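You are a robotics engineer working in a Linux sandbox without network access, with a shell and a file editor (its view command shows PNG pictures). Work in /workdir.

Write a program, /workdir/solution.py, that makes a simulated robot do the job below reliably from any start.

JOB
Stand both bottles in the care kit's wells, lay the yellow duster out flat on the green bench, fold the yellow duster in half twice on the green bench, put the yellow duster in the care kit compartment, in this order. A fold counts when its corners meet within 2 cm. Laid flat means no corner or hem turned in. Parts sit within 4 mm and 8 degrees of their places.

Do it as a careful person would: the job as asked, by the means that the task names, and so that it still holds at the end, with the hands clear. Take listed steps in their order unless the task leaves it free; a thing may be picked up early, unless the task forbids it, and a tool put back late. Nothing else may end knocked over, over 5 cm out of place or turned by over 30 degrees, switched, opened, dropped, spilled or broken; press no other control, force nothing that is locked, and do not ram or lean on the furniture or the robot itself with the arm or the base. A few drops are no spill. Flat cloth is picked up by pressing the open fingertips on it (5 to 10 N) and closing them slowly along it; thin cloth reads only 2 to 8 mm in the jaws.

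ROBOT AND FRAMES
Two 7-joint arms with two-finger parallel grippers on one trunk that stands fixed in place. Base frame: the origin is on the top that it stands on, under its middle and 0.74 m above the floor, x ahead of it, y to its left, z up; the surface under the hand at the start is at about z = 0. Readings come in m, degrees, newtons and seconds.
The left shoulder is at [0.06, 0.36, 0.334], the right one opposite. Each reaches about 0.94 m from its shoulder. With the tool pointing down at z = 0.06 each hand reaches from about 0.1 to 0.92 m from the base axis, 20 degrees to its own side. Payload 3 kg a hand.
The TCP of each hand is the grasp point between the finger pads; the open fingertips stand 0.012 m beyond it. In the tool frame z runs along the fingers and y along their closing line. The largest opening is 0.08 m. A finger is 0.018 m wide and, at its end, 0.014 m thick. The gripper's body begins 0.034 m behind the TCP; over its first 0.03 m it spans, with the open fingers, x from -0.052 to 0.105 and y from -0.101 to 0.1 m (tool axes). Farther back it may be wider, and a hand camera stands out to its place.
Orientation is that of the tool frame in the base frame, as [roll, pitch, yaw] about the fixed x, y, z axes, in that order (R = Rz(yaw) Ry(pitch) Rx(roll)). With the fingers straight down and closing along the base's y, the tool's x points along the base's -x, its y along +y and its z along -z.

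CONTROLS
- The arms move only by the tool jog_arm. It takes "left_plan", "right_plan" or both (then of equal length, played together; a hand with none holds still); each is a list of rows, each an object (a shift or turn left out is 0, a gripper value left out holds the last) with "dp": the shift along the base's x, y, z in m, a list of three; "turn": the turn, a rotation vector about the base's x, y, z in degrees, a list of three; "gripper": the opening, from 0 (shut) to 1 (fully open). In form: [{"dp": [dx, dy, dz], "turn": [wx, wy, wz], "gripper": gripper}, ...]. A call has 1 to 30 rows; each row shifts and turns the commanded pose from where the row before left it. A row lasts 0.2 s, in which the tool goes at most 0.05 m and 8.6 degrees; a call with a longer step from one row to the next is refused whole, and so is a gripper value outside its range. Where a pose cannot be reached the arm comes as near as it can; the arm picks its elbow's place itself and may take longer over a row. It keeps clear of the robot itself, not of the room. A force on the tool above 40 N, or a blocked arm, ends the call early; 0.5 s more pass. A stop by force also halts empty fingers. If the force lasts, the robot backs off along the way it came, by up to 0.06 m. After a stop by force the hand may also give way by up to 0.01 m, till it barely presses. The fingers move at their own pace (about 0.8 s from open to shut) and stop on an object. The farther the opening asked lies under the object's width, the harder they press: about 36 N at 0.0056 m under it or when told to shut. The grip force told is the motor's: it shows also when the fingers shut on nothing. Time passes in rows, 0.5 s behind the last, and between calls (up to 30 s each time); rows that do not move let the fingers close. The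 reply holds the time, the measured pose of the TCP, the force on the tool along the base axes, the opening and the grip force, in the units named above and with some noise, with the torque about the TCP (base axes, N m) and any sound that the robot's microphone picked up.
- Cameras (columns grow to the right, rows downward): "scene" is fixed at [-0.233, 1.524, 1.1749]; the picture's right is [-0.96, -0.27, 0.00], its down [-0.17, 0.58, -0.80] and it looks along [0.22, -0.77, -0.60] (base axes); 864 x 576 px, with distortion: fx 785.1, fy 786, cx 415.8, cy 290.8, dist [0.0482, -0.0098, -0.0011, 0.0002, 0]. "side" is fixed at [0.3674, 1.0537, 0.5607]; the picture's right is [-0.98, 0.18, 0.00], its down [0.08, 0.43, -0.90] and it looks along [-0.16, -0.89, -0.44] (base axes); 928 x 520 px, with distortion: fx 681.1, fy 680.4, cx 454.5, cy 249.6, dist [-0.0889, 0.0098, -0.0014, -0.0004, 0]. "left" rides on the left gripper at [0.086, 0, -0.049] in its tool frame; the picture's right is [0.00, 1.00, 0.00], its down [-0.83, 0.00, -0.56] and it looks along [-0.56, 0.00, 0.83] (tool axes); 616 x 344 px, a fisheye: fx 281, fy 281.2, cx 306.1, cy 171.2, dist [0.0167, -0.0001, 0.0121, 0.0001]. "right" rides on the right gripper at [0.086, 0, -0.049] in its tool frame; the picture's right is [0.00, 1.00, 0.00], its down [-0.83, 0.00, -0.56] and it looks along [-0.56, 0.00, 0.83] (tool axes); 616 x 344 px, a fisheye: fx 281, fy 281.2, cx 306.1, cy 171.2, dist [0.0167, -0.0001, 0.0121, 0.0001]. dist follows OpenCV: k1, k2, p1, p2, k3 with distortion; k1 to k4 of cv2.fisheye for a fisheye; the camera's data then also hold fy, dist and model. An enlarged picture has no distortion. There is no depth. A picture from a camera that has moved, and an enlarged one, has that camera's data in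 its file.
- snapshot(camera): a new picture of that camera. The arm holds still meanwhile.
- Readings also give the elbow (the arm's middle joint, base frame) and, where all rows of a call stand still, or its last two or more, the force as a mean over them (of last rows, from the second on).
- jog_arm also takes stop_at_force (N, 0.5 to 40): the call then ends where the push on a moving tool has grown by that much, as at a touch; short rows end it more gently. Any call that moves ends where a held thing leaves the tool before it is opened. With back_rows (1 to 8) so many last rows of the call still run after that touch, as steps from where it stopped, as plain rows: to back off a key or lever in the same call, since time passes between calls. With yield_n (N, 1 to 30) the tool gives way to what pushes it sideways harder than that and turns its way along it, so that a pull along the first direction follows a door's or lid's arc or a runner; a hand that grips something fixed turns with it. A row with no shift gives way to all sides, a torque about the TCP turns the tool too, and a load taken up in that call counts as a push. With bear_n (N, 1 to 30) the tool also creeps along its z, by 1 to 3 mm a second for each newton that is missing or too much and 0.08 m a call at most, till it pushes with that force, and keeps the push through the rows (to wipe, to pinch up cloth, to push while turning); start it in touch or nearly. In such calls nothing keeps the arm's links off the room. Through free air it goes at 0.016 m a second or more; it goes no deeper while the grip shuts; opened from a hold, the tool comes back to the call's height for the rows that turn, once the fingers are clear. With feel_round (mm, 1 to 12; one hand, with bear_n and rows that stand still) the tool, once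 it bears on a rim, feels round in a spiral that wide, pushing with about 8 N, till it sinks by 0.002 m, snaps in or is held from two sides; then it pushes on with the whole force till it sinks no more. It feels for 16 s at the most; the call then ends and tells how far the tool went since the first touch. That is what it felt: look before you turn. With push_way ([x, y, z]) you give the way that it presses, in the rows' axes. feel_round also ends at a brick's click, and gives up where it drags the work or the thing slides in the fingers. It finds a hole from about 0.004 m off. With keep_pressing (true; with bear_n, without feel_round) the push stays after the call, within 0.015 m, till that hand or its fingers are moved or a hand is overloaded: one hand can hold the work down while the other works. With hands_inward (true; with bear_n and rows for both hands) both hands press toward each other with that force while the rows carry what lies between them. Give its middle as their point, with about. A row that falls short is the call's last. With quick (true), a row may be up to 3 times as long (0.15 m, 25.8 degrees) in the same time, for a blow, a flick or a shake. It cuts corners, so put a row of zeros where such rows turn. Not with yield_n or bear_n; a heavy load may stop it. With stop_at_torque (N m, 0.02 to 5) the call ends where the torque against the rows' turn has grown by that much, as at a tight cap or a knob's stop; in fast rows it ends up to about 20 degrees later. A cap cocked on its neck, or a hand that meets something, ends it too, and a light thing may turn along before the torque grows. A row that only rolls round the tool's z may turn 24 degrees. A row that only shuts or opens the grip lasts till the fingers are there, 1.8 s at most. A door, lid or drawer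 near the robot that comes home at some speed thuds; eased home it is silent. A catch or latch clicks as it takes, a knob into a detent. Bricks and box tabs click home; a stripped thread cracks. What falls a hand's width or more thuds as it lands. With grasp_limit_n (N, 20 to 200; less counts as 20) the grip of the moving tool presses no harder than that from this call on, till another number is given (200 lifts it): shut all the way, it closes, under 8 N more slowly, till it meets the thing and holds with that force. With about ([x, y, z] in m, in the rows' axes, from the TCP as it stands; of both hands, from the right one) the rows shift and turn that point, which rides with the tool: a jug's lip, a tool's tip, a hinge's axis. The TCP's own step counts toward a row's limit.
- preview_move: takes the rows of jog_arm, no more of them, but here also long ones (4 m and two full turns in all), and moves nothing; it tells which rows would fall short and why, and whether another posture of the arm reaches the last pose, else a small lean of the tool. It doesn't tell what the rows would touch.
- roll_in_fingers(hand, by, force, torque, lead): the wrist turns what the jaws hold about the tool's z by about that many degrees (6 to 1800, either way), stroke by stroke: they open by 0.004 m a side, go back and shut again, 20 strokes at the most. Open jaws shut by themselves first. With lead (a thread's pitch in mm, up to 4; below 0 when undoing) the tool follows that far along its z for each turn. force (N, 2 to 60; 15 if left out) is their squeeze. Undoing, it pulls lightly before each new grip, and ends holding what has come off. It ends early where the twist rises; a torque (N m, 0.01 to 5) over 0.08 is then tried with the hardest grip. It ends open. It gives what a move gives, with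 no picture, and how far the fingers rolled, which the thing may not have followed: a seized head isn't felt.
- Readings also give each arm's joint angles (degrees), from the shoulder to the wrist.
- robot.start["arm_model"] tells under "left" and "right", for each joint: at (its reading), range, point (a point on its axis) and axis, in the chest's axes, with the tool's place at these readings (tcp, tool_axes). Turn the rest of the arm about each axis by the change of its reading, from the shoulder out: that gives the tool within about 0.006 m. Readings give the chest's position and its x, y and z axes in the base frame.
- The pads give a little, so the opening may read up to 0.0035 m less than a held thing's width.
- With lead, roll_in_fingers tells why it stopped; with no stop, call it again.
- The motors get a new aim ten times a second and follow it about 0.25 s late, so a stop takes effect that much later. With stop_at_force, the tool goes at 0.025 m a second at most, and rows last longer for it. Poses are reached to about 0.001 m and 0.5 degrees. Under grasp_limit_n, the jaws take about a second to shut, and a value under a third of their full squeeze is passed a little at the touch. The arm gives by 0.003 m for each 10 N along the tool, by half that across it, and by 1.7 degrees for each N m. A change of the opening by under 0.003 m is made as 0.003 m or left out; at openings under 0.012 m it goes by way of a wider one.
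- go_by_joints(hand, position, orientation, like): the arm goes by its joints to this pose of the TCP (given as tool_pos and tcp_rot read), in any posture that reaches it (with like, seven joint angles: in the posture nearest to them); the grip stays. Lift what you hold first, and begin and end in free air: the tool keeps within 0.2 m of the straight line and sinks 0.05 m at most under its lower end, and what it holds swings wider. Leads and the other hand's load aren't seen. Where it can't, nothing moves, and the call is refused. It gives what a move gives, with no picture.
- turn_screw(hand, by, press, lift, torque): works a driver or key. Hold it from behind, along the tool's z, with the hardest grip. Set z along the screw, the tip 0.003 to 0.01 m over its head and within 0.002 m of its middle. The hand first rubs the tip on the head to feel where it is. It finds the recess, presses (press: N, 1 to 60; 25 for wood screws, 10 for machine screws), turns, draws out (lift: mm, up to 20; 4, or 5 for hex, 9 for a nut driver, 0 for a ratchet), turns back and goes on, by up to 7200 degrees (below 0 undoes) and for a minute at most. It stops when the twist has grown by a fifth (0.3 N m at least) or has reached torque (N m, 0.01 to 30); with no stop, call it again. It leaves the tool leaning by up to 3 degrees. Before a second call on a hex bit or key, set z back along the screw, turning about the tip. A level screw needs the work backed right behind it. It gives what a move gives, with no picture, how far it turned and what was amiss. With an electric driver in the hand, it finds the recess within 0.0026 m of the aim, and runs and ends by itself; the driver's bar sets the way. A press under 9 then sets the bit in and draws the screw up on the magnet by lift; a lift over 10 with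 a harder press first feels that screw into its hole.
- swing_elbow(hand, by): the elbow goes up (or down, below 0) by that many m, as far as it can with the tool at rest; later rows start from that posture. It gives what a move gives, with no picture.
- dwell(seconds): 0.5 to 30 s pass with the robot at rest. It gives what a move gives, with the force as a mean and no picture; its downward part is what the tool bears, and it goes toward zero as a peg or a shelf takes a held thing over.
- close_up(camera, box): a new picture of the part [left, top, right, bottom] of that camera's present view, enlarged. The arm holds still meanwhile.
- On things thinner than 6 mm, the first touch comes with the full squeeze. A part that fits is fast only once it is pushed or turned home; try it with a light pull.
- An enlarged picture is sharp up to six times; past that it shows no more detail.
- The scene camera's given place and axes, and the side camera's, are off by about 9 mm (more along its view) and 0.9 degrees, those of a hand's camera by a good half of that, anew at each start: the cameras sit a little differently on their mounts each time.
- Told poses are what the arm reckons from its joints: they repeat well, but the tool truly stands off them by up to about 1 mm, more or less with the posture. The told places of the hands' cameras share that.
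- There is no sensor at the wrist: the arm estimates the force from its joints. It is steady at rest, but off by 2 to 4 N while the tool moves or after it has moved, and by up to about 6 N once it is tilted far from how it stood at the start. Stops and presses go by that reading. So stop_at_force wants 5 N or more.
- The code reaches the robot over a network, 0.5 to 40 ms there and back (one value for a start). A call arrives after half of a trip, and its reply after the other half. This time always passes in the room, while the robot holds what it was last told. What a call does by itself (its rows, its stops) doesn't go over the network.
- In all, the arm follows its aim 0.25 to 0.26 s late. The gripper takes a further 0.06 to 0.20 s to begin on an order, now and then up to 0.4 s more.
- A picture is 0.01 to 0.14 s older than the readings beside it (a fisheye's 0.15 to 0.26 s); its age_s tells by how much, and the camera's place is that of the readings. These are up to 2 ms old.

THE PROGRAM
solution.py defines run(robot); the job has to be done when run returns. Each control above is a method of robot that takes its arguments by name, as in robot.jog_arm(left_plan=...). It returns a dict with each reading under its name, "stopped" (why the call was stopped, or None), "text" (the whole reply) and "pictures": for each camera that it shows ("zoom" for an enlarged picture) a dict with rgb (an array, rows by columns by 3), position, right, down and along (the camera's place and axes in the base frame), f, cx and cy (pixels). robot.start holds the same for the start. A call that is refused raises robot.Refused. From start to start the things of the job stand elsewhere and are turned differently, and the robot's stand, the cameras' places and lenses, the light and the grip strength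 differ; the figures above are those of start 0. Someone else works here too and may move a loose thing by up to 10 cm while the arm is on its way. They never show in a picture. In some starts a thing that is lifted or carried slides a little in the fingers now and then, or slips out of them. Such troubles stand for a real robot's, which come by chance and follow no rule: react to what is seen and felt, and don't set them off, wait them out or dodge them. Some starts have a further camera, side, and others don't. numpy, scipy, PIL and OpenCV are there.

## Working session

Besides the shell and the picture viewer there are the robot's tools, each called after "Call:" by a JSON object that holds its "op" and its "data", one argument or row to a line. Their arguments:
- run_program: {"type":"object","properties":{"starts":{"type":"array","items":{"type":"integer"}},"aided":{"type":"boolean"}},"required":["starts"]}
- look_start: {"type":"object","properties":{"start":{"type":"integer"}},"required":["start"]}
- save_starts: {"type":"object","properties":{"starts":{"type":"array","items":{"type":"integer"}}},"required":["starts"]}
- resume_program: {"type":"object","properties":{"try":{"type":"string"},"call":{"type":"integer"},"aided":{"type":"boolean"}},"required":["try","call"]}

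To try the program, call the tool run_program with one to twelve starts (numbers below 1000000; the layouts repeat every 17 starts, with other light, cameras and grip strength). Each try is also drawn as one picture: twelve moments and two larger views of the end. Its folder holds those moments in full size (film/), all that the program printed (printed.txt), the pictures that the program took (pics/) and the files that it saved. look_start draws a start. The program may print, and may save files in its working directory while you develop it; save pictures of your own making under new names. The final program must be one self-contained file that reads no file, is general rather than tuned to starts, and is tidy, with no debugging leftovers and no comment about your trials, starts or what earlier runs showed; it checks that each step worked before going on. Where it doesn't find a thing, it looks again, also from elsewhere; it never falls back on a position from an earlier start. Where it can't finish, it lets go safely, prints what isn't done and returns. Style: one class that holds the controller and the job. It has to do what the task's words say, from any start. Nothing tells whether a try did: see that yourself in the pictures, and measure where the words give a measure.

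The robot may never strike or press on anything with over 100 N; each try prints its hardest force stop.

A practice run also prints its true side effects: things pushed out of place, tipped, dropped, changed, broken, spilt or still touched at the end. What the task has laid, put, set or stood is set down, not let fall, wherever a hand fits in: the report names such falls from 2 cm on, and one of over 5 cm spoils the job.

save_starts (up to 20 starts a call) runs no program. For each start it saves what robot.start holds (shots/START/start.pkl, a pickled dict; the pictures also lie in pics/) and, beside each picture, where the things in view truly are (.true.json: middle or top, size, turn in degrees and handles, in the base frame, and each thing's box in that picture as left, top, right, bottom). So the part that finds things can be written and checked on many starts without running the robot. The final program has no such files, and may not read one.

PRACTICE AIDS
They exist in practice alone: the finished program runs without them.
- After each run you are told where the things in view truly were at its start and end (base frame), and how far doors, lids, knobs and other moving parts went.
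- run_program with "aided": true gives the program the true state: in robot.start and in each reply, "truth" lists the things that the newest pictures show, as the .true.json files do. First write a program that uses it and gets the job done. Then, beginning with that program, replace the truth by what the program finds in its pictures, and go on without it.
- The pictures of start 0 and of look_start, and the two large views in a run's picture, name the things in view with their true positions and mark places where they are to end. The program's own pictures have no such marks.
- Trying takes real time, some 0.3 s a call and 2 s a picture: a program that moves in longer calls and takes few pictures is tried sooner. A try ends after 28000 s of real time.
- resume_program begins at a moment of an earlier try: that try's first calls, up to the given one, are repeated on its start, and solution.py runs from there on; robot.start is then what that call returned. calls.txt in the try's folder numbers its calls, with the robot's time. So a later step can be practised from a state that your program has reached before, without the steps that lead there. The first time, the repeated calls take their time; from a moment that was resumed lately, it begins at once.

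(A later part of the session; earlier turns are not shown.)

View /workdir/tmp/a.png

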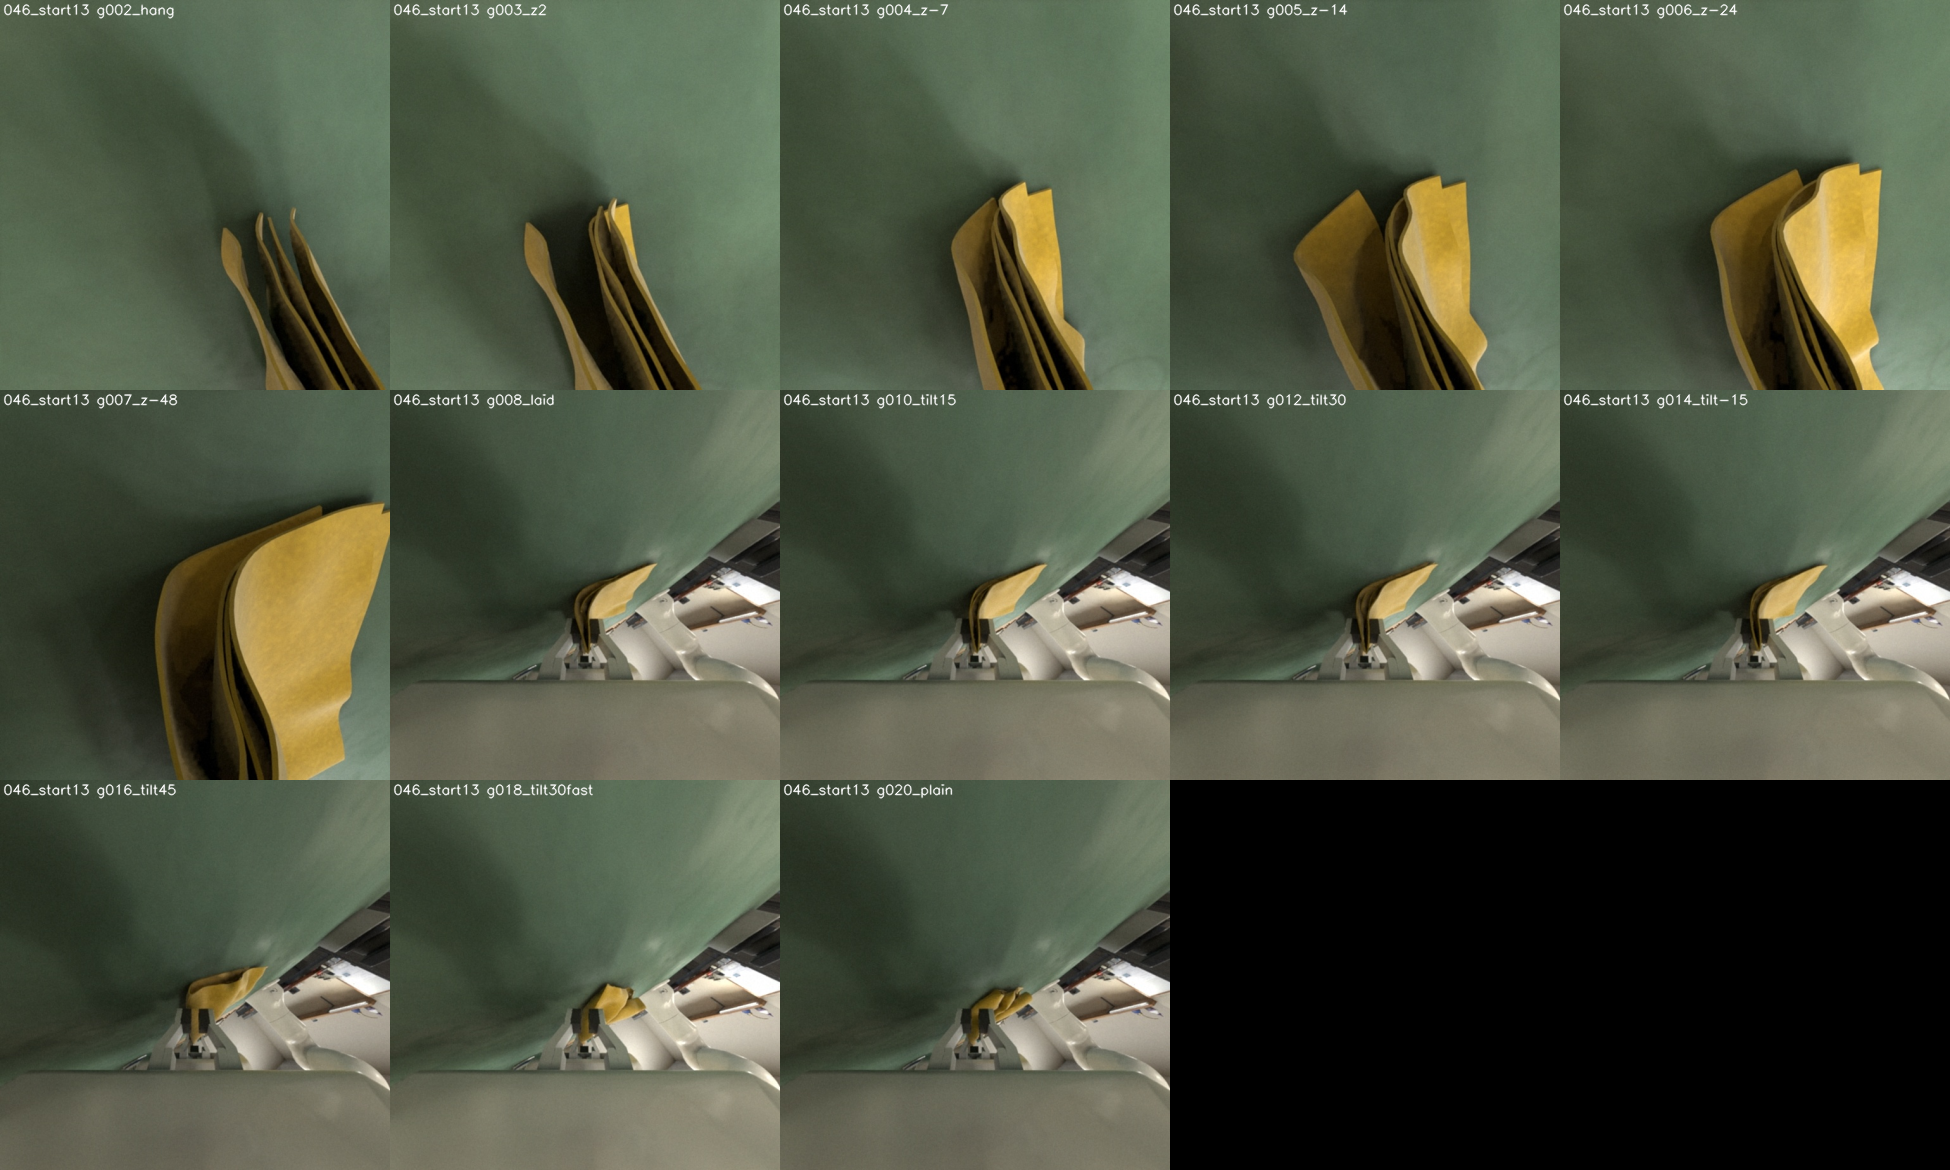

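```bash
cd /workdir; ls; wc -l src/*.py dev/*.py; ls runs | tail -50
```

```text
dev
log.txt
pics
runs
shots
solution.py
src
src_v1
src_v2
start0
tmp
    50 src/00_head.py
   209 src/10_math.py
   264 src/20_motion.py
   285 src/30_seeing.py
   110 src/40_bottles.py
    98 src/50_duster.py
   249 src/60_cloth.py
    91 src/70_fold.py
    54 dev/base0.py
    68 dev/base1.py
   100 dev/base2.py
   140 dev/base3.py
   103 dev/debug.py
     8 dev/e_bottle.py
    17 dev/e_flat.py
    38 dev/e_fold.py
    91 dev/e_pinch.py
    40 dev/e_study.py
    43 dev/e_study_f2.py
    89 dev/e_study_put.py
    11 dev/e_survey.py
    20 dev/fake.py
    10 dev/lg.py
    21 dev/mkstate.py
    22 dev/mont.py
    11 dev/seq.py
     1 dev/starts.py
    12 dev/state.py
  2255 total
013_start3
013_start4
013_start5
013_start6
013_start7
013_start9
014_start13
015_start13
016_start13
017_start0
017_start1
017_start10
017_start11
017_start12
017_start15
017_start16
017_start3
017_start4
017_start5
017_start6
017_start8
018_start13
019_start13
020_start13
021_start13
022_start13
023_start13
024_start13
025_start13
026_start13
027_start13
028_start13
029_start13
030_start13
031_start13
032_start13
033_start13
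034_start13
035_start13
036_start13
037_start13
038_start13
039_start13
040_start13
041_start13
042_start13
043_start13
044_start13
045_start13
046_start13
```

```bash
cd /workdir; cat src/00_head.py src/10_math.py src/20_motion.py
```

```text
"""Stows two bottles in a care kit, then spreads, folds and stows a duster.

A hand pose is the array [x, y, z, yaw, pitch, roll, opening]: the TCP in m, the turn about the
vertical (0: jaws close along y, camera toward the robot), the degrees by which the wrist leans
away from the camera (pitch) and along the closing line (roll), and the jaws' opening in m.
"""
import itertools

import cv2
import numpy as np
from scipy.optimize import least_squares
from scipy.spatial.transform import Rotation

LEFT, RIGHT = 'left', 'right'
HANDS = (LEFT, RIGHT)
OTHER = {LEFT: RIGHT, RIGHT: LEFT}
SIDE = {LEFT: 1.0, RIGHT: -1.0}
SQUARE = np.array([[1, 1], [-1, 1], [-1, -1], [1, -1]])
FULL_OPENING = 0.08
FINGERS_DOWN = Rotation.from_euler('y', 180, degrees=True)
CAMERA_MOUNT = np.array([0.086, 0.0, -0.049])
CAMERA_AXES = np.array([[0, 1, 0], [-0.827, 0, -0.562], [-0.562, 0, 0.827]])

# Balls (tool x, y, z, radius) that enclose the two fingers, the gripper, its camera and the wrist.
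HAND_BALLS = np.array([
    [0, 0, -0.004, 0.014], [0, 0, -0.004, 0.014], [0, -0.07, -0.066, 0.036], [0, -0.025, -0.066, 0.036],
    [0, 0.025, -0.066, 0.036], [0, 0.07, -0.066, 0.036], [0.088, 0, -0.052, 0.022],
    [0.05, 0, -0.08, 0.025], [-0.035, 0, -0.07, 0.028], [0, -0.04, -0.13, 0.052],
    [0, 0.04, -0.13, 0.052], [0, 0, -0.19, 0.058], [0, 0, -0.255, 0.05]])
UPPER_ARM, FOREARM, WRIST_OFFSET, HAND_LENGTH = 0.327, 0.393, 0.088, 0.2104
FOREARM_KINK, SPAN_RANGE = 0.215, (0.245, 0.68)
RESTING_JOINTS = (-1.0, -11.0, 0.0, 134.0, 0.0, 67.0, -1.0)
ELBOW = len(HAND_BALLS) + 5
LEANS = np.array(list(itertools.product((-30.0, -20.0, -10.0, 0.0, 10.0, 20.0, 32.0, 45.0), (-18.0, 0.0, 18.0))))
MAST_BALLS = np.array([[0, 0, z, 0.06] for z in np.arange(0.03, 0.9, 0.08)])
BASE_BALLS = np.array([[0, 0, -0.28, 0.085], [0, 0, -0.2, 0.075], [0, 0, -0.11, 0.085], [0, 0, 0, 0.11]])

MAP_ORIGIN, MAP_SHAPE, MAP_CELL = np.array([-0.1, -0.8]), (450, 800), 0.002
CLUTTER_HEIGHT, HANDLE_HEIGHT = 0.12, 0.063

# The kit's own frame has its origin in the kit's middle and x toward the wells.
KIT_HALF, KIT_TOP, KIT_FLOOR = np.array([0.135, 0.105]), 0.03, 0.005
COMPARTMENT_MIDDLE, COMPARTMENT_HALF = np.array([-0.0315, 0.0]), np.array([0.098, 0.1])
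CAP_RADIUS, CAP_HEIGHT, SHOULDER_HEIGHT = 0.01, 0.018, 0.012
BOTTLES = {
    'yellow oil bottle': dict(radius=0.015, height=0.098, label=(0.029, 0.0635), well=(0.1, -0.048), white=False),
    'white polish bottle': dict(radius=0.02, height=0.113, label=(0.0425, 0.0765), well=(0.1, 0.047), white=True)}

DUSTER, LAYER = 0.3, 0.0023
PINCH, PINCH_INSET, FINGER_HALF = 0.044, 0.008, 0.009


class Trouble(Exception):
    """A step could not be done."""


def unit(vectors):
    return np.asarray(vectors, float) / np.maximum(np.linalg.norm(vectors, axis=-1, keepdims=True), 1e-9)


def dot(one, other):
    return np.sum(one * other, axis=-1)


def angle_between(one, other):
    return np.degrees(np.arccos(np.clip(dot(one, other), -1, 1)))


def heading(degrees):
    return np.array([np.cos(np.radians(degrees)), np.sin(np.radians(degrees))])


def bearing(vector):
    return float(np.degrees(np.arctan2(vector[1], vector[0])))


def across(vector):
    return np.array([-vector[1], vector[0]])


def wrapped(degrees, period=360.0):
    return (degrees + period / 2) % period - period / 2


def turned(vectors, degrees):
    """Plane vectors turned about the vertical."""
    along = heading(degrees)
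    return np.asarray(vectors, float) @ np.array([along, across(along)])


def raised(points, z):
    """Plane points at height z."""
    points = np.asarray(points, float)
    return np.concatenate([points, np.broadcast_to(z, points.shape[:-1])[..., None]], axis=-1)


def grid(*axes):
    return np.stack(np.meshgrid(*axes, indexing='ij'), axis=-1).reshape(-1, len(axes))


def pose_of(xy, z, yaw=0.0, pitch=0.0, roll=0.0, opening=FULL_OPENING):
    return np.array([xy[0], xy[1], z, yaw, pitch, roll, opening], float)


def changed(pose, xy=None, z=None, yaw=None, pitch=None, roll=None, opening=None):
    pose = np.array(pose, float)
    for place, value in zip((slice(0, 2), 2, 3, 4, 5, 6), (xy, z, yaw, pitch, roll, opening)):
        if value is not None:
            pose[..., place] = value
    return pose


def shut(legs):
    return [{hand: changed(pose, opening=0.0) for hand, pose in leg.items()} for leg in legs]


def rotation_of(pose):
    yaw, pitch, roll = np.moveaxis(pose[..., 3:6], -1, 0)
    turn = Rotation.from_rotvec(np.stack([0 * yaw, 0 * yaw, yaw], axis=-1), degrees=True)
    return turn * Rotation.from_rotvec(np.stack([-roll, pitch, 0 * yaw], axis=-1), degrees=True) * FINGERS_DOWN


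def oriented(pose, rotation):
    """The pose with this orientation, and a yaw close to its own."""
    up = -rotation.apply([0, 0, 1])
    lean = unit(up[:2]) * np.degrees(np.arccos(np.clip(up[2], -1, 1)))
    upright = rotation_of(pose_of((0, 0), 0, 0, *lean)).inv() * rotation
    yaw = pose[3] + wrapped(-upright.as_rotvec(degrees=True)[2] - pose[3])
    return changed(pose, None, None, yaw, *turned(lean, -yaw))


def tipped(pose, toward, degrees):
    """The pose turned about its TCP so that the wrist goes toward a direction in the plane."""
    return oriented(pose, Rotation.from_rotvec(raised(across(toward), 0.0) * degrees, degrees=True) * rotation_of(pose))


def drawn_back(pose, distance):
    """The pose moved back along the fingers."""
    pose = np.array(pose, float)
    pose[..., :3] -= distance * rotation_of(pose).apply([0, 0, 1])
    return pose


def shoulder_of(hand):
    return np.array([0.06, 0.36 * SIDE[hand], 0.334])


def arm_balls(hand, poses):
    """Balls (x, y, z, radius) that enclose the arm at each pose, and how far (about m) its joints are from trouble."""
    poses = np.atleast_2d(poses)
    axes, shoulder = rotation_of(poses).as_matrix(), shoulder_of(hand)
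    local = np.repeat(HAND_BALLS[None, :, :3], len(poses), axis=0)
    local[:, :2, 1] = (poses[:, 6:] / 2 + 0.006) * [-1, 1]
    centres = poses[:, None, :3] + local @ axes.transpose(0, 2, 1)
    fingers = axes[:, :, 2]
    top = poses[:, :3] - HAND_LENGTH * fingers
    forearm = unit(top - shoulder - [0, 0, UPPER_ARM])
    for _ in range(3):
        hinge = unit(np.cross(forearm, fingers))
        wrist = top + WRIST_OFFSET * np.cross(hinge, fingers)
        span, line = np.linalg.norm(wrist - shoulder, axis=1, keepdims=True), unit(wrist - shoulder)
        normal = unit(np.cross([0, 0, 1], line))
        foot = (UPPER_ARM ** 2 - FOREARM ** 2 + span ** 2) / (2 * span)
        elbow = shoulder + foot * line + np.sqrt(np.maximum(UPPER_ARM ** 2 - foot ** 2, 0)) * np.cross(line, normal)
        forearm = unit(wrist - elbow + FOREARM_KINK * np.cross(normal, wrist - elbow))
    links = [wrist + (elbow - wrist) * share for share in np.linspace(0, 1, 6)] + [(elbow + shoulder) / 2]
    centres = np.concatenate([centres, np.stack(links, axis=1)], axis=1)
    radii = np.concatenate([HAND_BALLS[:, 3], [0.08, 0.085, 0.075, 0.07, 0.075, 0.085, 0.085]])
    rough = poses[:, 3] - np.degrees(np.arctan2(line[:, 1], line[:, 0]))
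    turn = np.degrees(np.arctan2(dot(hinge, -axes[:, :, 0]), dot(hinge, axes[:, :, 1])))
    turn, bend = SIDE[hand] * (rough + wrapped(turn - rough)), angle_between(forearm, fingers)
    degrees = np.min([turn + 195, 105 - turn, bend - 14, 165 - bend, 115 - angle_between(hinge, normal)], axis=0)
    slack = np.min([span[:, 0] - SPAN_RANGE[0], SPAN_RANGE[1] - span[:, 0], degrees / 500], axis=0)
    return np.concatenate([centres, np.broadcast_to(radii[:, None], centres.shape[:2] + (1,))], axis=2), slack


def ball_gap(one, other):
    """The least distance between two sets of balls, for each pose."""
    apart = np.linalg.norm(one[..., :, None, :3] - other[..., None, :, :3], axis=-1)
    return (apart - one[..., :, None, 3] - other[..., None, :, 3]).min(axis=(-2, -1))


def rays_of(view, pixels):
    """Directions, in the camera's axes, in which these pixels look."""
    pixels = np.asarray(pixels, float).reshape(-1, 2)
    flat = (pixels - [view['cx'], view['cy']]) / [view['f'], view.get('fy', view['f'])]
    if view.get('model') == 'fisheye':
        flat = cv2.fisheye.undistortPoints(flat[None], np.eye(3), np.array(view['dist'], float))[0]
    rays = np.column_stack([flat, np.ones(len(flat))])
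    return rays / np.linalg.norm(rays, axis=1, keepdims=True)


def pixels_of(view, points):
    """Where points of the base frame show in a picture."""
    local = (np.asarray(points, float) - view['place']) @ view['axes']
    flat = local[..., :2] / np.maximum(local[..., 2:], 1e-3)
    if view.get('model') == 'fisheye':
        radius = np.maximum(np.linalg.norm(flat, axis=-1, keepdims=True), 1e-9)
        angle = np.arctan(radius)
        flat = flat / radius * angle * np.polyval([*view['dist'][3::-1], 1.0], angle ** 2)
    return flat * [view['f'], view.get('fy', view['f'])] + [view['cx'], view['cy']]


def on_level(view, pixels, z):
    """The points (x, y) at height z that these pixels show."""
    rays = rays_of(view, pixels) @ view['axes'].T
    reach = (z - view['place'][2]) / np.minimum(rays[:, 2:], -1e-3)
    return view['place'][:2] + rays[:, :2] * reach


def top_view(view, image, origin, shape, cell, z=0.0, fill=0.0):
    """An image of this view redrawn from above at height z: rows along x, columns along y."""
    x, y = np.meshgrid(*(origin[i] + cell * np.arange(shape[i]) for i in (0, 1)), indexing='ij')
    pixels = pixels_of(view, np.dstack([x, y, np.full_like(x, z)])).astype(np.float32)
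    return cv2.remap(image.astype(np.float32), pixels[..., 0], pixels[..., 1], cv2.INTER_LINEAR,
                     borderValue=(fill,) * 4)


def disc(radius):
    return cv2.getStructuringElement(cv2.MORPH_ELLIPSE, (2 * radius + 1, 2 * radius + 1))


def blurred(image, sigma):
    return cv2.GaussianBlur(image.astype(np.float32), (0, 0), sigma)


def peak_of(scores):
    """Row and column of the highest score, to a fraction of a cell; None if it lies on the rim."""
    row, column = np.unravel_index(np.argmax(scores), scores.shape)
    if not (0 < row < scores.shape[0] - 1 and 0 < column < scores.shape[1] - 1):
        return None
    lines = (scores[row - 1:row + 2, column], scores[row, column - 1:column + 2])
    return np.array([row, column]) + [0.5 * (a - c) / min(a - 2 * b + c, -1e-9) for a, b, c in lines]


def sampled(view, image, points):
    """The image's values at the places where these points show; 0 outside the picture."""
    pixels = pixels_of(view, points).astype(np.float32)
    flat = pixels.reshape(-1, 2)
    values = [cv2.remap(image, part[None, :, 0], part[None, :, 1], cv2.INTER_LINEAR)[0]
              for part in np.array_split(flat, len(flat) // 30000 + 1)]
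    return np.concatenate(values).reshape(pixels.shape[:-1] + image.shape[2:])


def edge_strength(view, points, normals, gap):
    """The mean change of colour across an outline; points has the outline on its last but one axis."""
    inner, outer = (sampled(view, view['smooth'], points + side * gap * normals) for side in (-1, 1))
    seen = np.minimum(inner[..., 3], outer[..., 3]) > 0.99
    return np.mean(np.sqrt(np.linalg.norm((inner - outer)[..., :3], axis=-1)) * seen, axis=-1)


def climbed(score, start, steps, reach=3):
    """Searches ever finer grids around start for the values of highest score(candidates, gap)."""
    best = np.array(start, float)
    for scale in (1.0, 0.4, 0.15):
        candidates = best + grid(*[np.arange(-reach, reach + 1) * step * scale for step in steps])
        scores = score(candidates, max(steps[0] * scale, 0.0006))
        best = candidates[np.argmax(scores)]
    return best, scores.max()


class Job:
    """The controller of both arms and the job that it does."""

    def __init__(self, robot):
        self.robot = robot
        self.state = robot.start
        self.aim = {hand: pose_of((0, 0), 0) for hand in HANDS}
        for hand in HANDS:
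            self.aim[hand] = self.measured(hand)
        self.camera_error = {hand: np.zeros(6) for hand in HANDS}
        self.bench_colour = {}
        self.free = np.zeros(MAP_SHAPE, bool)
        self.overhang = np.zeros(MAP_SHAPE, bool)
        self.room = None
        self.walls = None
        self.kit = None
        self.bottles = {}
        self.load = {}
        self.pinch_width = {}
        self.duster_place = np.array([0.36, 0.28])
        self.chance = np.random.default_rng(0)

    # ------------------------------------------------------------------ moving

    def measured(self, hand):
        """The pose as the arm reads it, with the opening last asked for."""
        position = self.state[hand + '_tool_pos']
        return oriented(changed(self.aim[hand], xy=position[:2], z=position[2]),
                        Rotation.from_euler('xyz', self.state[hand + '_tcp_rot'], degrees=True))

    def move(self, *legs, step=0.045, **options):
        """Goes through legs, each {hand: pose} with an optional 'step' (m a row) or 'rows'.

        Returns whether the hands got to the last pose without a stop.
        """
        hands = [hand for hand in HANDS if any(hand in leg for leg in legs)]
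        track = [{hand: self.aim[hand] for hand in hands}]
        for leg in legs:
            begin = track[-1]
            shift = {hand: leg.get(hand, begin[hand]) - begin[hand] for hand in hands}
            rows = max(leg.get('rows', 1), *(
                int(np.ceil(max(np.linalg.norm(d[:3]) / leg.get('step', step), np.linalg.norm(d[3:6]) / 8.0) - 1e-6))
                for d in shift.values()))
            for row in range(1, rows + 1):
                track.append({hand: changed(begin[hand] + shift[hand] * row / rows,
                                            opening=begin[hand][6] + shift[hand][6]) for hand in hands})
        while len(track) > 1:
            part = track[:31]
            if self.play(part, options):
                track = track[len(part) - 1:]
            elif options or 'left the tool' not in str(self.state['stopped']) or not all(map(self.holds_cloth, hands)):
                return False
            else:
                done = np.argmin([sum(np.linalg.norm((stop[hand] - self.aim[hand])[:3]) for hand in hands) for stop in part])
                track = [{hand: self.aim[hand] for hand in hands}] + track[done + 1:]
                if len(track) > 1:
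                    track.insert(1, {hand: (track[0][hand] + track[1][hand]) / 2 for hand in hands})
        return True

    def play(self, track, options):
        """One call of jog_arm along a track of poses."""
        plans = {}
        for hand in track[0]:
            plans[hand + '_plan'] = rows = []
            for before, after in zip(track, track[1:]):
                turn = rotation_of(after[hand]) * rotation_of(before[hand]).inv()
                rows.append({'dp': (after[hand] - before[hand])[:3].tolist(),
                             'turn': turn.as_rotvec(degrees=True).tolist(),
                             'gripper': float(np.clip(after[hand][6] / FULL_OPENING, 0, 1))})
        self.state = self.robot.jog_arm(**plans, **options)
        arrived = not self.state['stopped']
        for hand, goal in track[-1].items():
            self.aim[hand] = goal
            off = self.measured(hand) - goal
            if 'bear_n' not in options:
                arrived = arrived and np.linalg.norm(off[:3]) < 0.012 and np.linalg.norm(off[3:6]) < 5
        for hand, goal in track[-1].items():
            if not arrived or 'bear_n' in options:
                self.aim[hand] = self.measured(hand)
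        return arrived

    def margins(self, hand, poses):
        """How far (m) each pose is from the arm's limits and from touching the room; below 0 is bad."""
        poses = np.atleast_2d(poses)
        balls, slack = arm_balls(hand, poses)
        if hand in self.load:
            balls = np.concatenate([balls, self.load[hand] + np.pad(poses[:, None, :3], ((0, 0), (0, 0), (0, 1)))], axis=1)
        x, y, z, radius = np.moveaxis(balls, 2, 0)
        gaps = [slack, ball_gap(balls[:, :14], MAST_BALLS), (z - radius)[:, 2:].min(axis=1) + 0.006]
        for owner in HANDS:
            gaps.append(ball_gap(balls[:, :14 if owner == hand else 20], BASE_BALLS + [*shoulder_of(owner), 0]))
        if self.room is not None:
            front, right = self.walls
            gaps.append((np.minimum(front - x - np.where(z > 0.2, 0.025, 0.0), y - right) - radius).min(axis=1))
            cells = np.clip(np.rint((balls[..., :2] - MAP_ORIGIN) / MAP_CELL).astype(int), 0, np.array(MAP_SHAPE) - 1)
            above = np.maximum(z - CLUTTER_HEIGHT, 0)
            gaps.append((np.hypot(self.room[cells[..., 0], cells[..., 1]], above) - radius).min(axis=1))
        if self.kit is not None:
            local = np.abs(turned(balls[..., :2] - self.kit[:2], -self.kit[2]))
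            outside = np.linalg.norm(np.maximum(local - KIT_HALF, 0), axis=-1)
            clear = np.hypot(outside, np.maximum(z - KIT_TOP, 0)) - radius
            inside = np.abs(turned(balls[:, :2, :2] - self.on_kit(COMPARTMENT_MIDDLE), -self.kit[2]))
            clear[:, :2] = np.maximum(clear[:, :2], (COMPARTMENT_HALF - inside).min(axis=-1) - radius[:, :2])
            gaps.append(clear.min(axis=1) + 0.004)
        for name, (place, floor) in self.bottles.items():
            outside = np.maximum(np.linalg.norm(balls[..., :2] - place, axis=-1) - BOTTLES[name]['radius'], 0)
            gaps.append((np.hypot(outside, np.maximum(z - floor - BOTTLES[name]['height'], 0)) - radius).min(axis=1))
        return np.min(gaps, axis=0)

    def pair_margins(self, poses):
        """The margins of both arms at {hand: poses}, which includes the gap between them."""
        poses = {hand: np.atleast_2d(poses.get(hand, self.aim[hand])) for hand in HANDS}
        gap = ball_gap(*(arm_balls(hand, poses[hand])[0] for hand in HANDS)) - 0.005
        return np.minimum(gap, np.minimum(*(self.margins(hand, poses[hand]) for hand in HANDS)))

    def on_kit(self, local):
        return self.kit[:2] + turned(local, self.kit[2])

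    def route(self, hand, goal, height):
        """Poses from the present one to the goal: up to this height, across past everything, and down."""
        begin = self.aim[hand]
        first, last = changed(begin, z=max(begin[2], height)), changed(goal, z=max(goal[2], height))
        middle = (first + last) / 2
        vias = [middle] + [changed(middle, xy=middle[:2] + shift) for shift in grid(*[np.arange(-3, 4) * 0.05] * 2)]
        if hand not in self.load:
            vias += [changed(via, z=max(middle[2], z), pitch=pitch, roll=0) for via in vias[1::3]
                     for z, pitch in ((0.22, middle[4]), (0.22, 0), (0.35, 0))]
        vias = np.array(vias)
        share = np.linspace(0, 1, 9)[1:, None, None]
        samples = np.concatenate([first + (vias - first) * share, vias + (last - vias) * share[:-1]])
        ends = min(0.008, *self.margins(hand, [first, last]))
        lack = np.maximum(ends - self.margins(hand, samples.reshape(-1, 7)).reshape(-1, len(vias)).min(axis=0), 0)
        length = sum(np.linalg.norm((vias - end)[:, :6] * [1, 1, 1, 0, 0.002, 0.002], axis=1) for end in (first, last))
        via = vias[np.argmin(length + 100 * lack)]
        return [begin, first, changed(via, opening=goal[6]), last, goal]

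    def travel(self, goals, height=0.15, **options):
        """Takes hands to their goals through free air, together if they keep apart, else in turn."""
        routes = {hand: self.route(hand, goal, height) for hand, goal in goals.items()}
        orders = [[tuple(goals)]] + ([[(LEFT,), (RIGHT,)], [(RIGHT,), (LEFT,)]] if len(goals) > 1 else [])
        plans = []
        for order in orders:
            legs, track = [], [dict(self.aim)]
            for hands, index in itertools.product(order, range(1, 5)):
                leg = {hand: routes[hand][index] for hand in hands}
                if any(np.abs(pose - track[-1][hand])[:6].max() > 1e-4 for hand, pose in leg.items()):
                    legs.append(leg)
                    track.append({**track[-1], **leg})
            plans.append((min(self.least_gap(track), 0.01), legs))
        gap, legs = max(plans, key=lambda plan: plan[0])
        if gap < -0.008:
            away = [hand for hand in goals if not self.rests(hand) and self.aim[hand][6] > 0]
            if len(goals) < 2 or not away:
                raise Trouble('the arms are in each other\'s way')
            hand = max(away, key=lambda hand: self.least_gap([self.aim, {**self.aim, hand: self.resting(hand)}]))
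            log('RES via rest', hand, gap)
            self.travel({hand: self.resting(hand)}, height)
            return self.travel(goals, height, **options)
        if not self.move(*legs, dict(goals), **options):
            raise Trouble('a move fell short: ' + str(self.state['stopped'] or 'out of reach'))
        self.raise_elbows()

    @staticmethod
    def least_gap(track):
        """The least distance between the arms along a track of {hand: pose} for both."""
        steps = np.linspace(0, len(track) - 1, 8 * len(track))[1:]
        balls = []
        for hand in HANDS:
            poses = np.array([stop[hand] for stop in track])
            poses = np.column_stack([np.interp(steps, range(len(track)), column) for column in poses.T])
            balls.append(arm_balls(hand, poses)[0])
        return ball_gap(*balls).min()

    def lean_options(self, hand, track):
        """Each pose of a track in all leans, and what each costs; on the bench both fingertips stay level."""
        poses = changed(np.repeat(track[:, None], len(LEANS), axis=1), pitch=LEANS[:, 0], roll=LEANS[:, 1])
        costs = np.where(track[:, 2:3] < 0.03, (LEANS[:, 0] / 20) ** 2 + 100 * np.abs(LEANS[:, 1]),
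                         np.sum((LEANS / 60) ** 2, axis=1))
        balls = arm_balls(hand, poses.reshape(-1, 7))[0]
        outward = track[:, :2] - shoulder_of(hand)[:2]
        outward = np.repeat(outward / np.linalg.norm(outward, axis=1, keepdims=True), len(LEANS), axis=0)
        cramped = np.maximum(-0.13 - np.sum((balls[:, ELBOW, :2] - shoulder_of(hand)[:2]) * outward, axis=1), 0)
        lack = np.maximum(0.01 - self.margins(hand, poses.reshape(-1, 7)), 0)
        return poses, costs + (1000 * lack + 15 * cramped).reshape(costs.shape), balls.reshape(*costs.shape, -1, 4)

    def best_leans(self, options):
        """The cost and {hand: track} of the leans that suit both arms; a hand without options rests."""
        options = dict(options)
        count = len(next(iter(options.values()))[0])
        for hand in set(HANDS) - set(options):
            rest = self.resting(hand)
            options[hand] = [np.tile(part, (count,) + (1,) * part.ndim) for part in (
                rest[None], np.zeros(1), arm_balls(hand, rest)[0])]
        (left, left_costs, left_balls), (right, right_costs, right_balls) = (options[hand] for hand in HANDS)
        gap = ball_gap(left_balls[:, :, None], right_balls[:, None])
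        costs = (left_costs[:, :, None] + right_costs[:, None] + 600 * np.maximum(0.015 - gap, 0)
                 + 100 * np.maximum(0.04 - gap, 0)).reshape(count, -1)
        first, second = np.unravel_index(costs.argmin(axis=1), gap.shape[1:])
        return costs.min(axis=1).sum(), {LEFT: left[range(count), first], RIGHT: right[range(count), second]}

    def leaned(self, tracks):
        """The legs along {hand: track}, with leans that keep the arms within reach and off everything."""
        leaned = self.best_leans({hand: self.lean_options(hand, np.array(track)) for hand, track in tracks.items()})[1]
        return [dict(zip(tracks, poses)) for poses in zip(*(leaned[hand] for hand in tracks))]

    def plan_tracks(self, ways):
        """Picks one of the ways, and hands, yaws and leans for it.

        A way is (cost, tracks, plays): one or two tracks of upright poses, and by how many degrees the yaw of
        each may differ. Returns the cost, the way's index, and the legs, whose hands come in the tracks' order.
        """
        candidates = []
        for index, (cost, tracks, plays) in enumerate(ways):
            options = [{hand: [] for hand in HANDS} for _ in tracks]
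            for (number, track), hand in itertools.product(enumerate(tracks), HANDS):
                for flip, play in itertools.product(range(-360, 361, 180), {-plays[number], 0, plays[number]}):
                    yaws = track[:, 3] + flip + play
                    if np.abs(yaws).max() < 200:
                        option = self.lean_options(hand, changed(track, yaw=yaws))
                        crossing = np.maximum(-SIDE[hand] * track[:, 1], 0).mean()
                        options[number][hand].append((abs(play) / 60 + np.abs(yaws).mean() / 200 + 4 * crossing, option))
            for hands in itertools.permutations(HANDS, len(tracks)):
                for choice in itertools.product(*(option[hand] for option, hand in zip(options, hands))):
                    extra = cost + sum(part[0] for part in choice)
                    bound = extra + sum(part[1][1].min(axis=1).sum() for part in choice)
                    candidates.append((bound, extra, index, {hand: part[1] for hand, part in zip(hands, choice)}))
        best = (np.inf, None, None)
        for bound, extra, index, options in sorted(candidates, key=lambda candidate: candidate[0])[:16]:
            if bound < best[0]:
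                cost, tracks = self.best_leans(options)
                if cost + extra < best[0]:
                    best = cost + extra, index, [dict(zip(options, poses)) for poses in zip(*map(tracks.get, options))]
        return best

    def raise_elbows(self):
        """Brings an elbow that has drifted aside back over its arm, and unwinds a resting arm's shoulder."""
        for hand in HANDS:
            pose, joints = self.aim[hand], self.state[hand + '_joint angles']
            drift = np.linalg.norm(arm_balls(hand, pose)[0][0, ELBOW, :3] - self.state[hand + '_elbow'])
            before = (self.state[hand + '_elbow'], joints)
            try:
                if self.rests(hand) and (abs(joints[2]) > 60 or drift > 0.07):
                    self.state = self.robot.go_by_joints(
                        hand=hand, position=pose[:3].tolist(), like=list(RESTING_JOINTS),
                        orientation=rotation_of(pose).as_euler('xyz', degrees=True).tolist())
                    log('RES unwind', hand, before, '->', self.state[hand + '_elbow'], self.state[hand + '_joint angles'], self.state['stopped'], self.measured(hand) - pose)
                    if self.state['stopped']:
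                        self.aim[hand] = self.measured(hand)
                elif drift > 0.07:
                    self.state = self.robot.swing_elbow(hand=hand, by=0.2)
                    log('elbow', hand, before, '->', self.state[hand + '_elbow'], self.state[hand + '_joint angles'])
            except self.robot.Refused as refusal:
                log('RES refused', refusal, before)
                continue

    @staticmethod
    def resting(hand):
        """A pose high on the hand's own side, out of the other's way."""
        return pose_of((0.5, 0.37 * SIDE[hand]), 0.3, 0, 10)

    def rests(self, hand):
        return np.allclose(self.aim[hand], self.resting(hand), atol=0.01)
```

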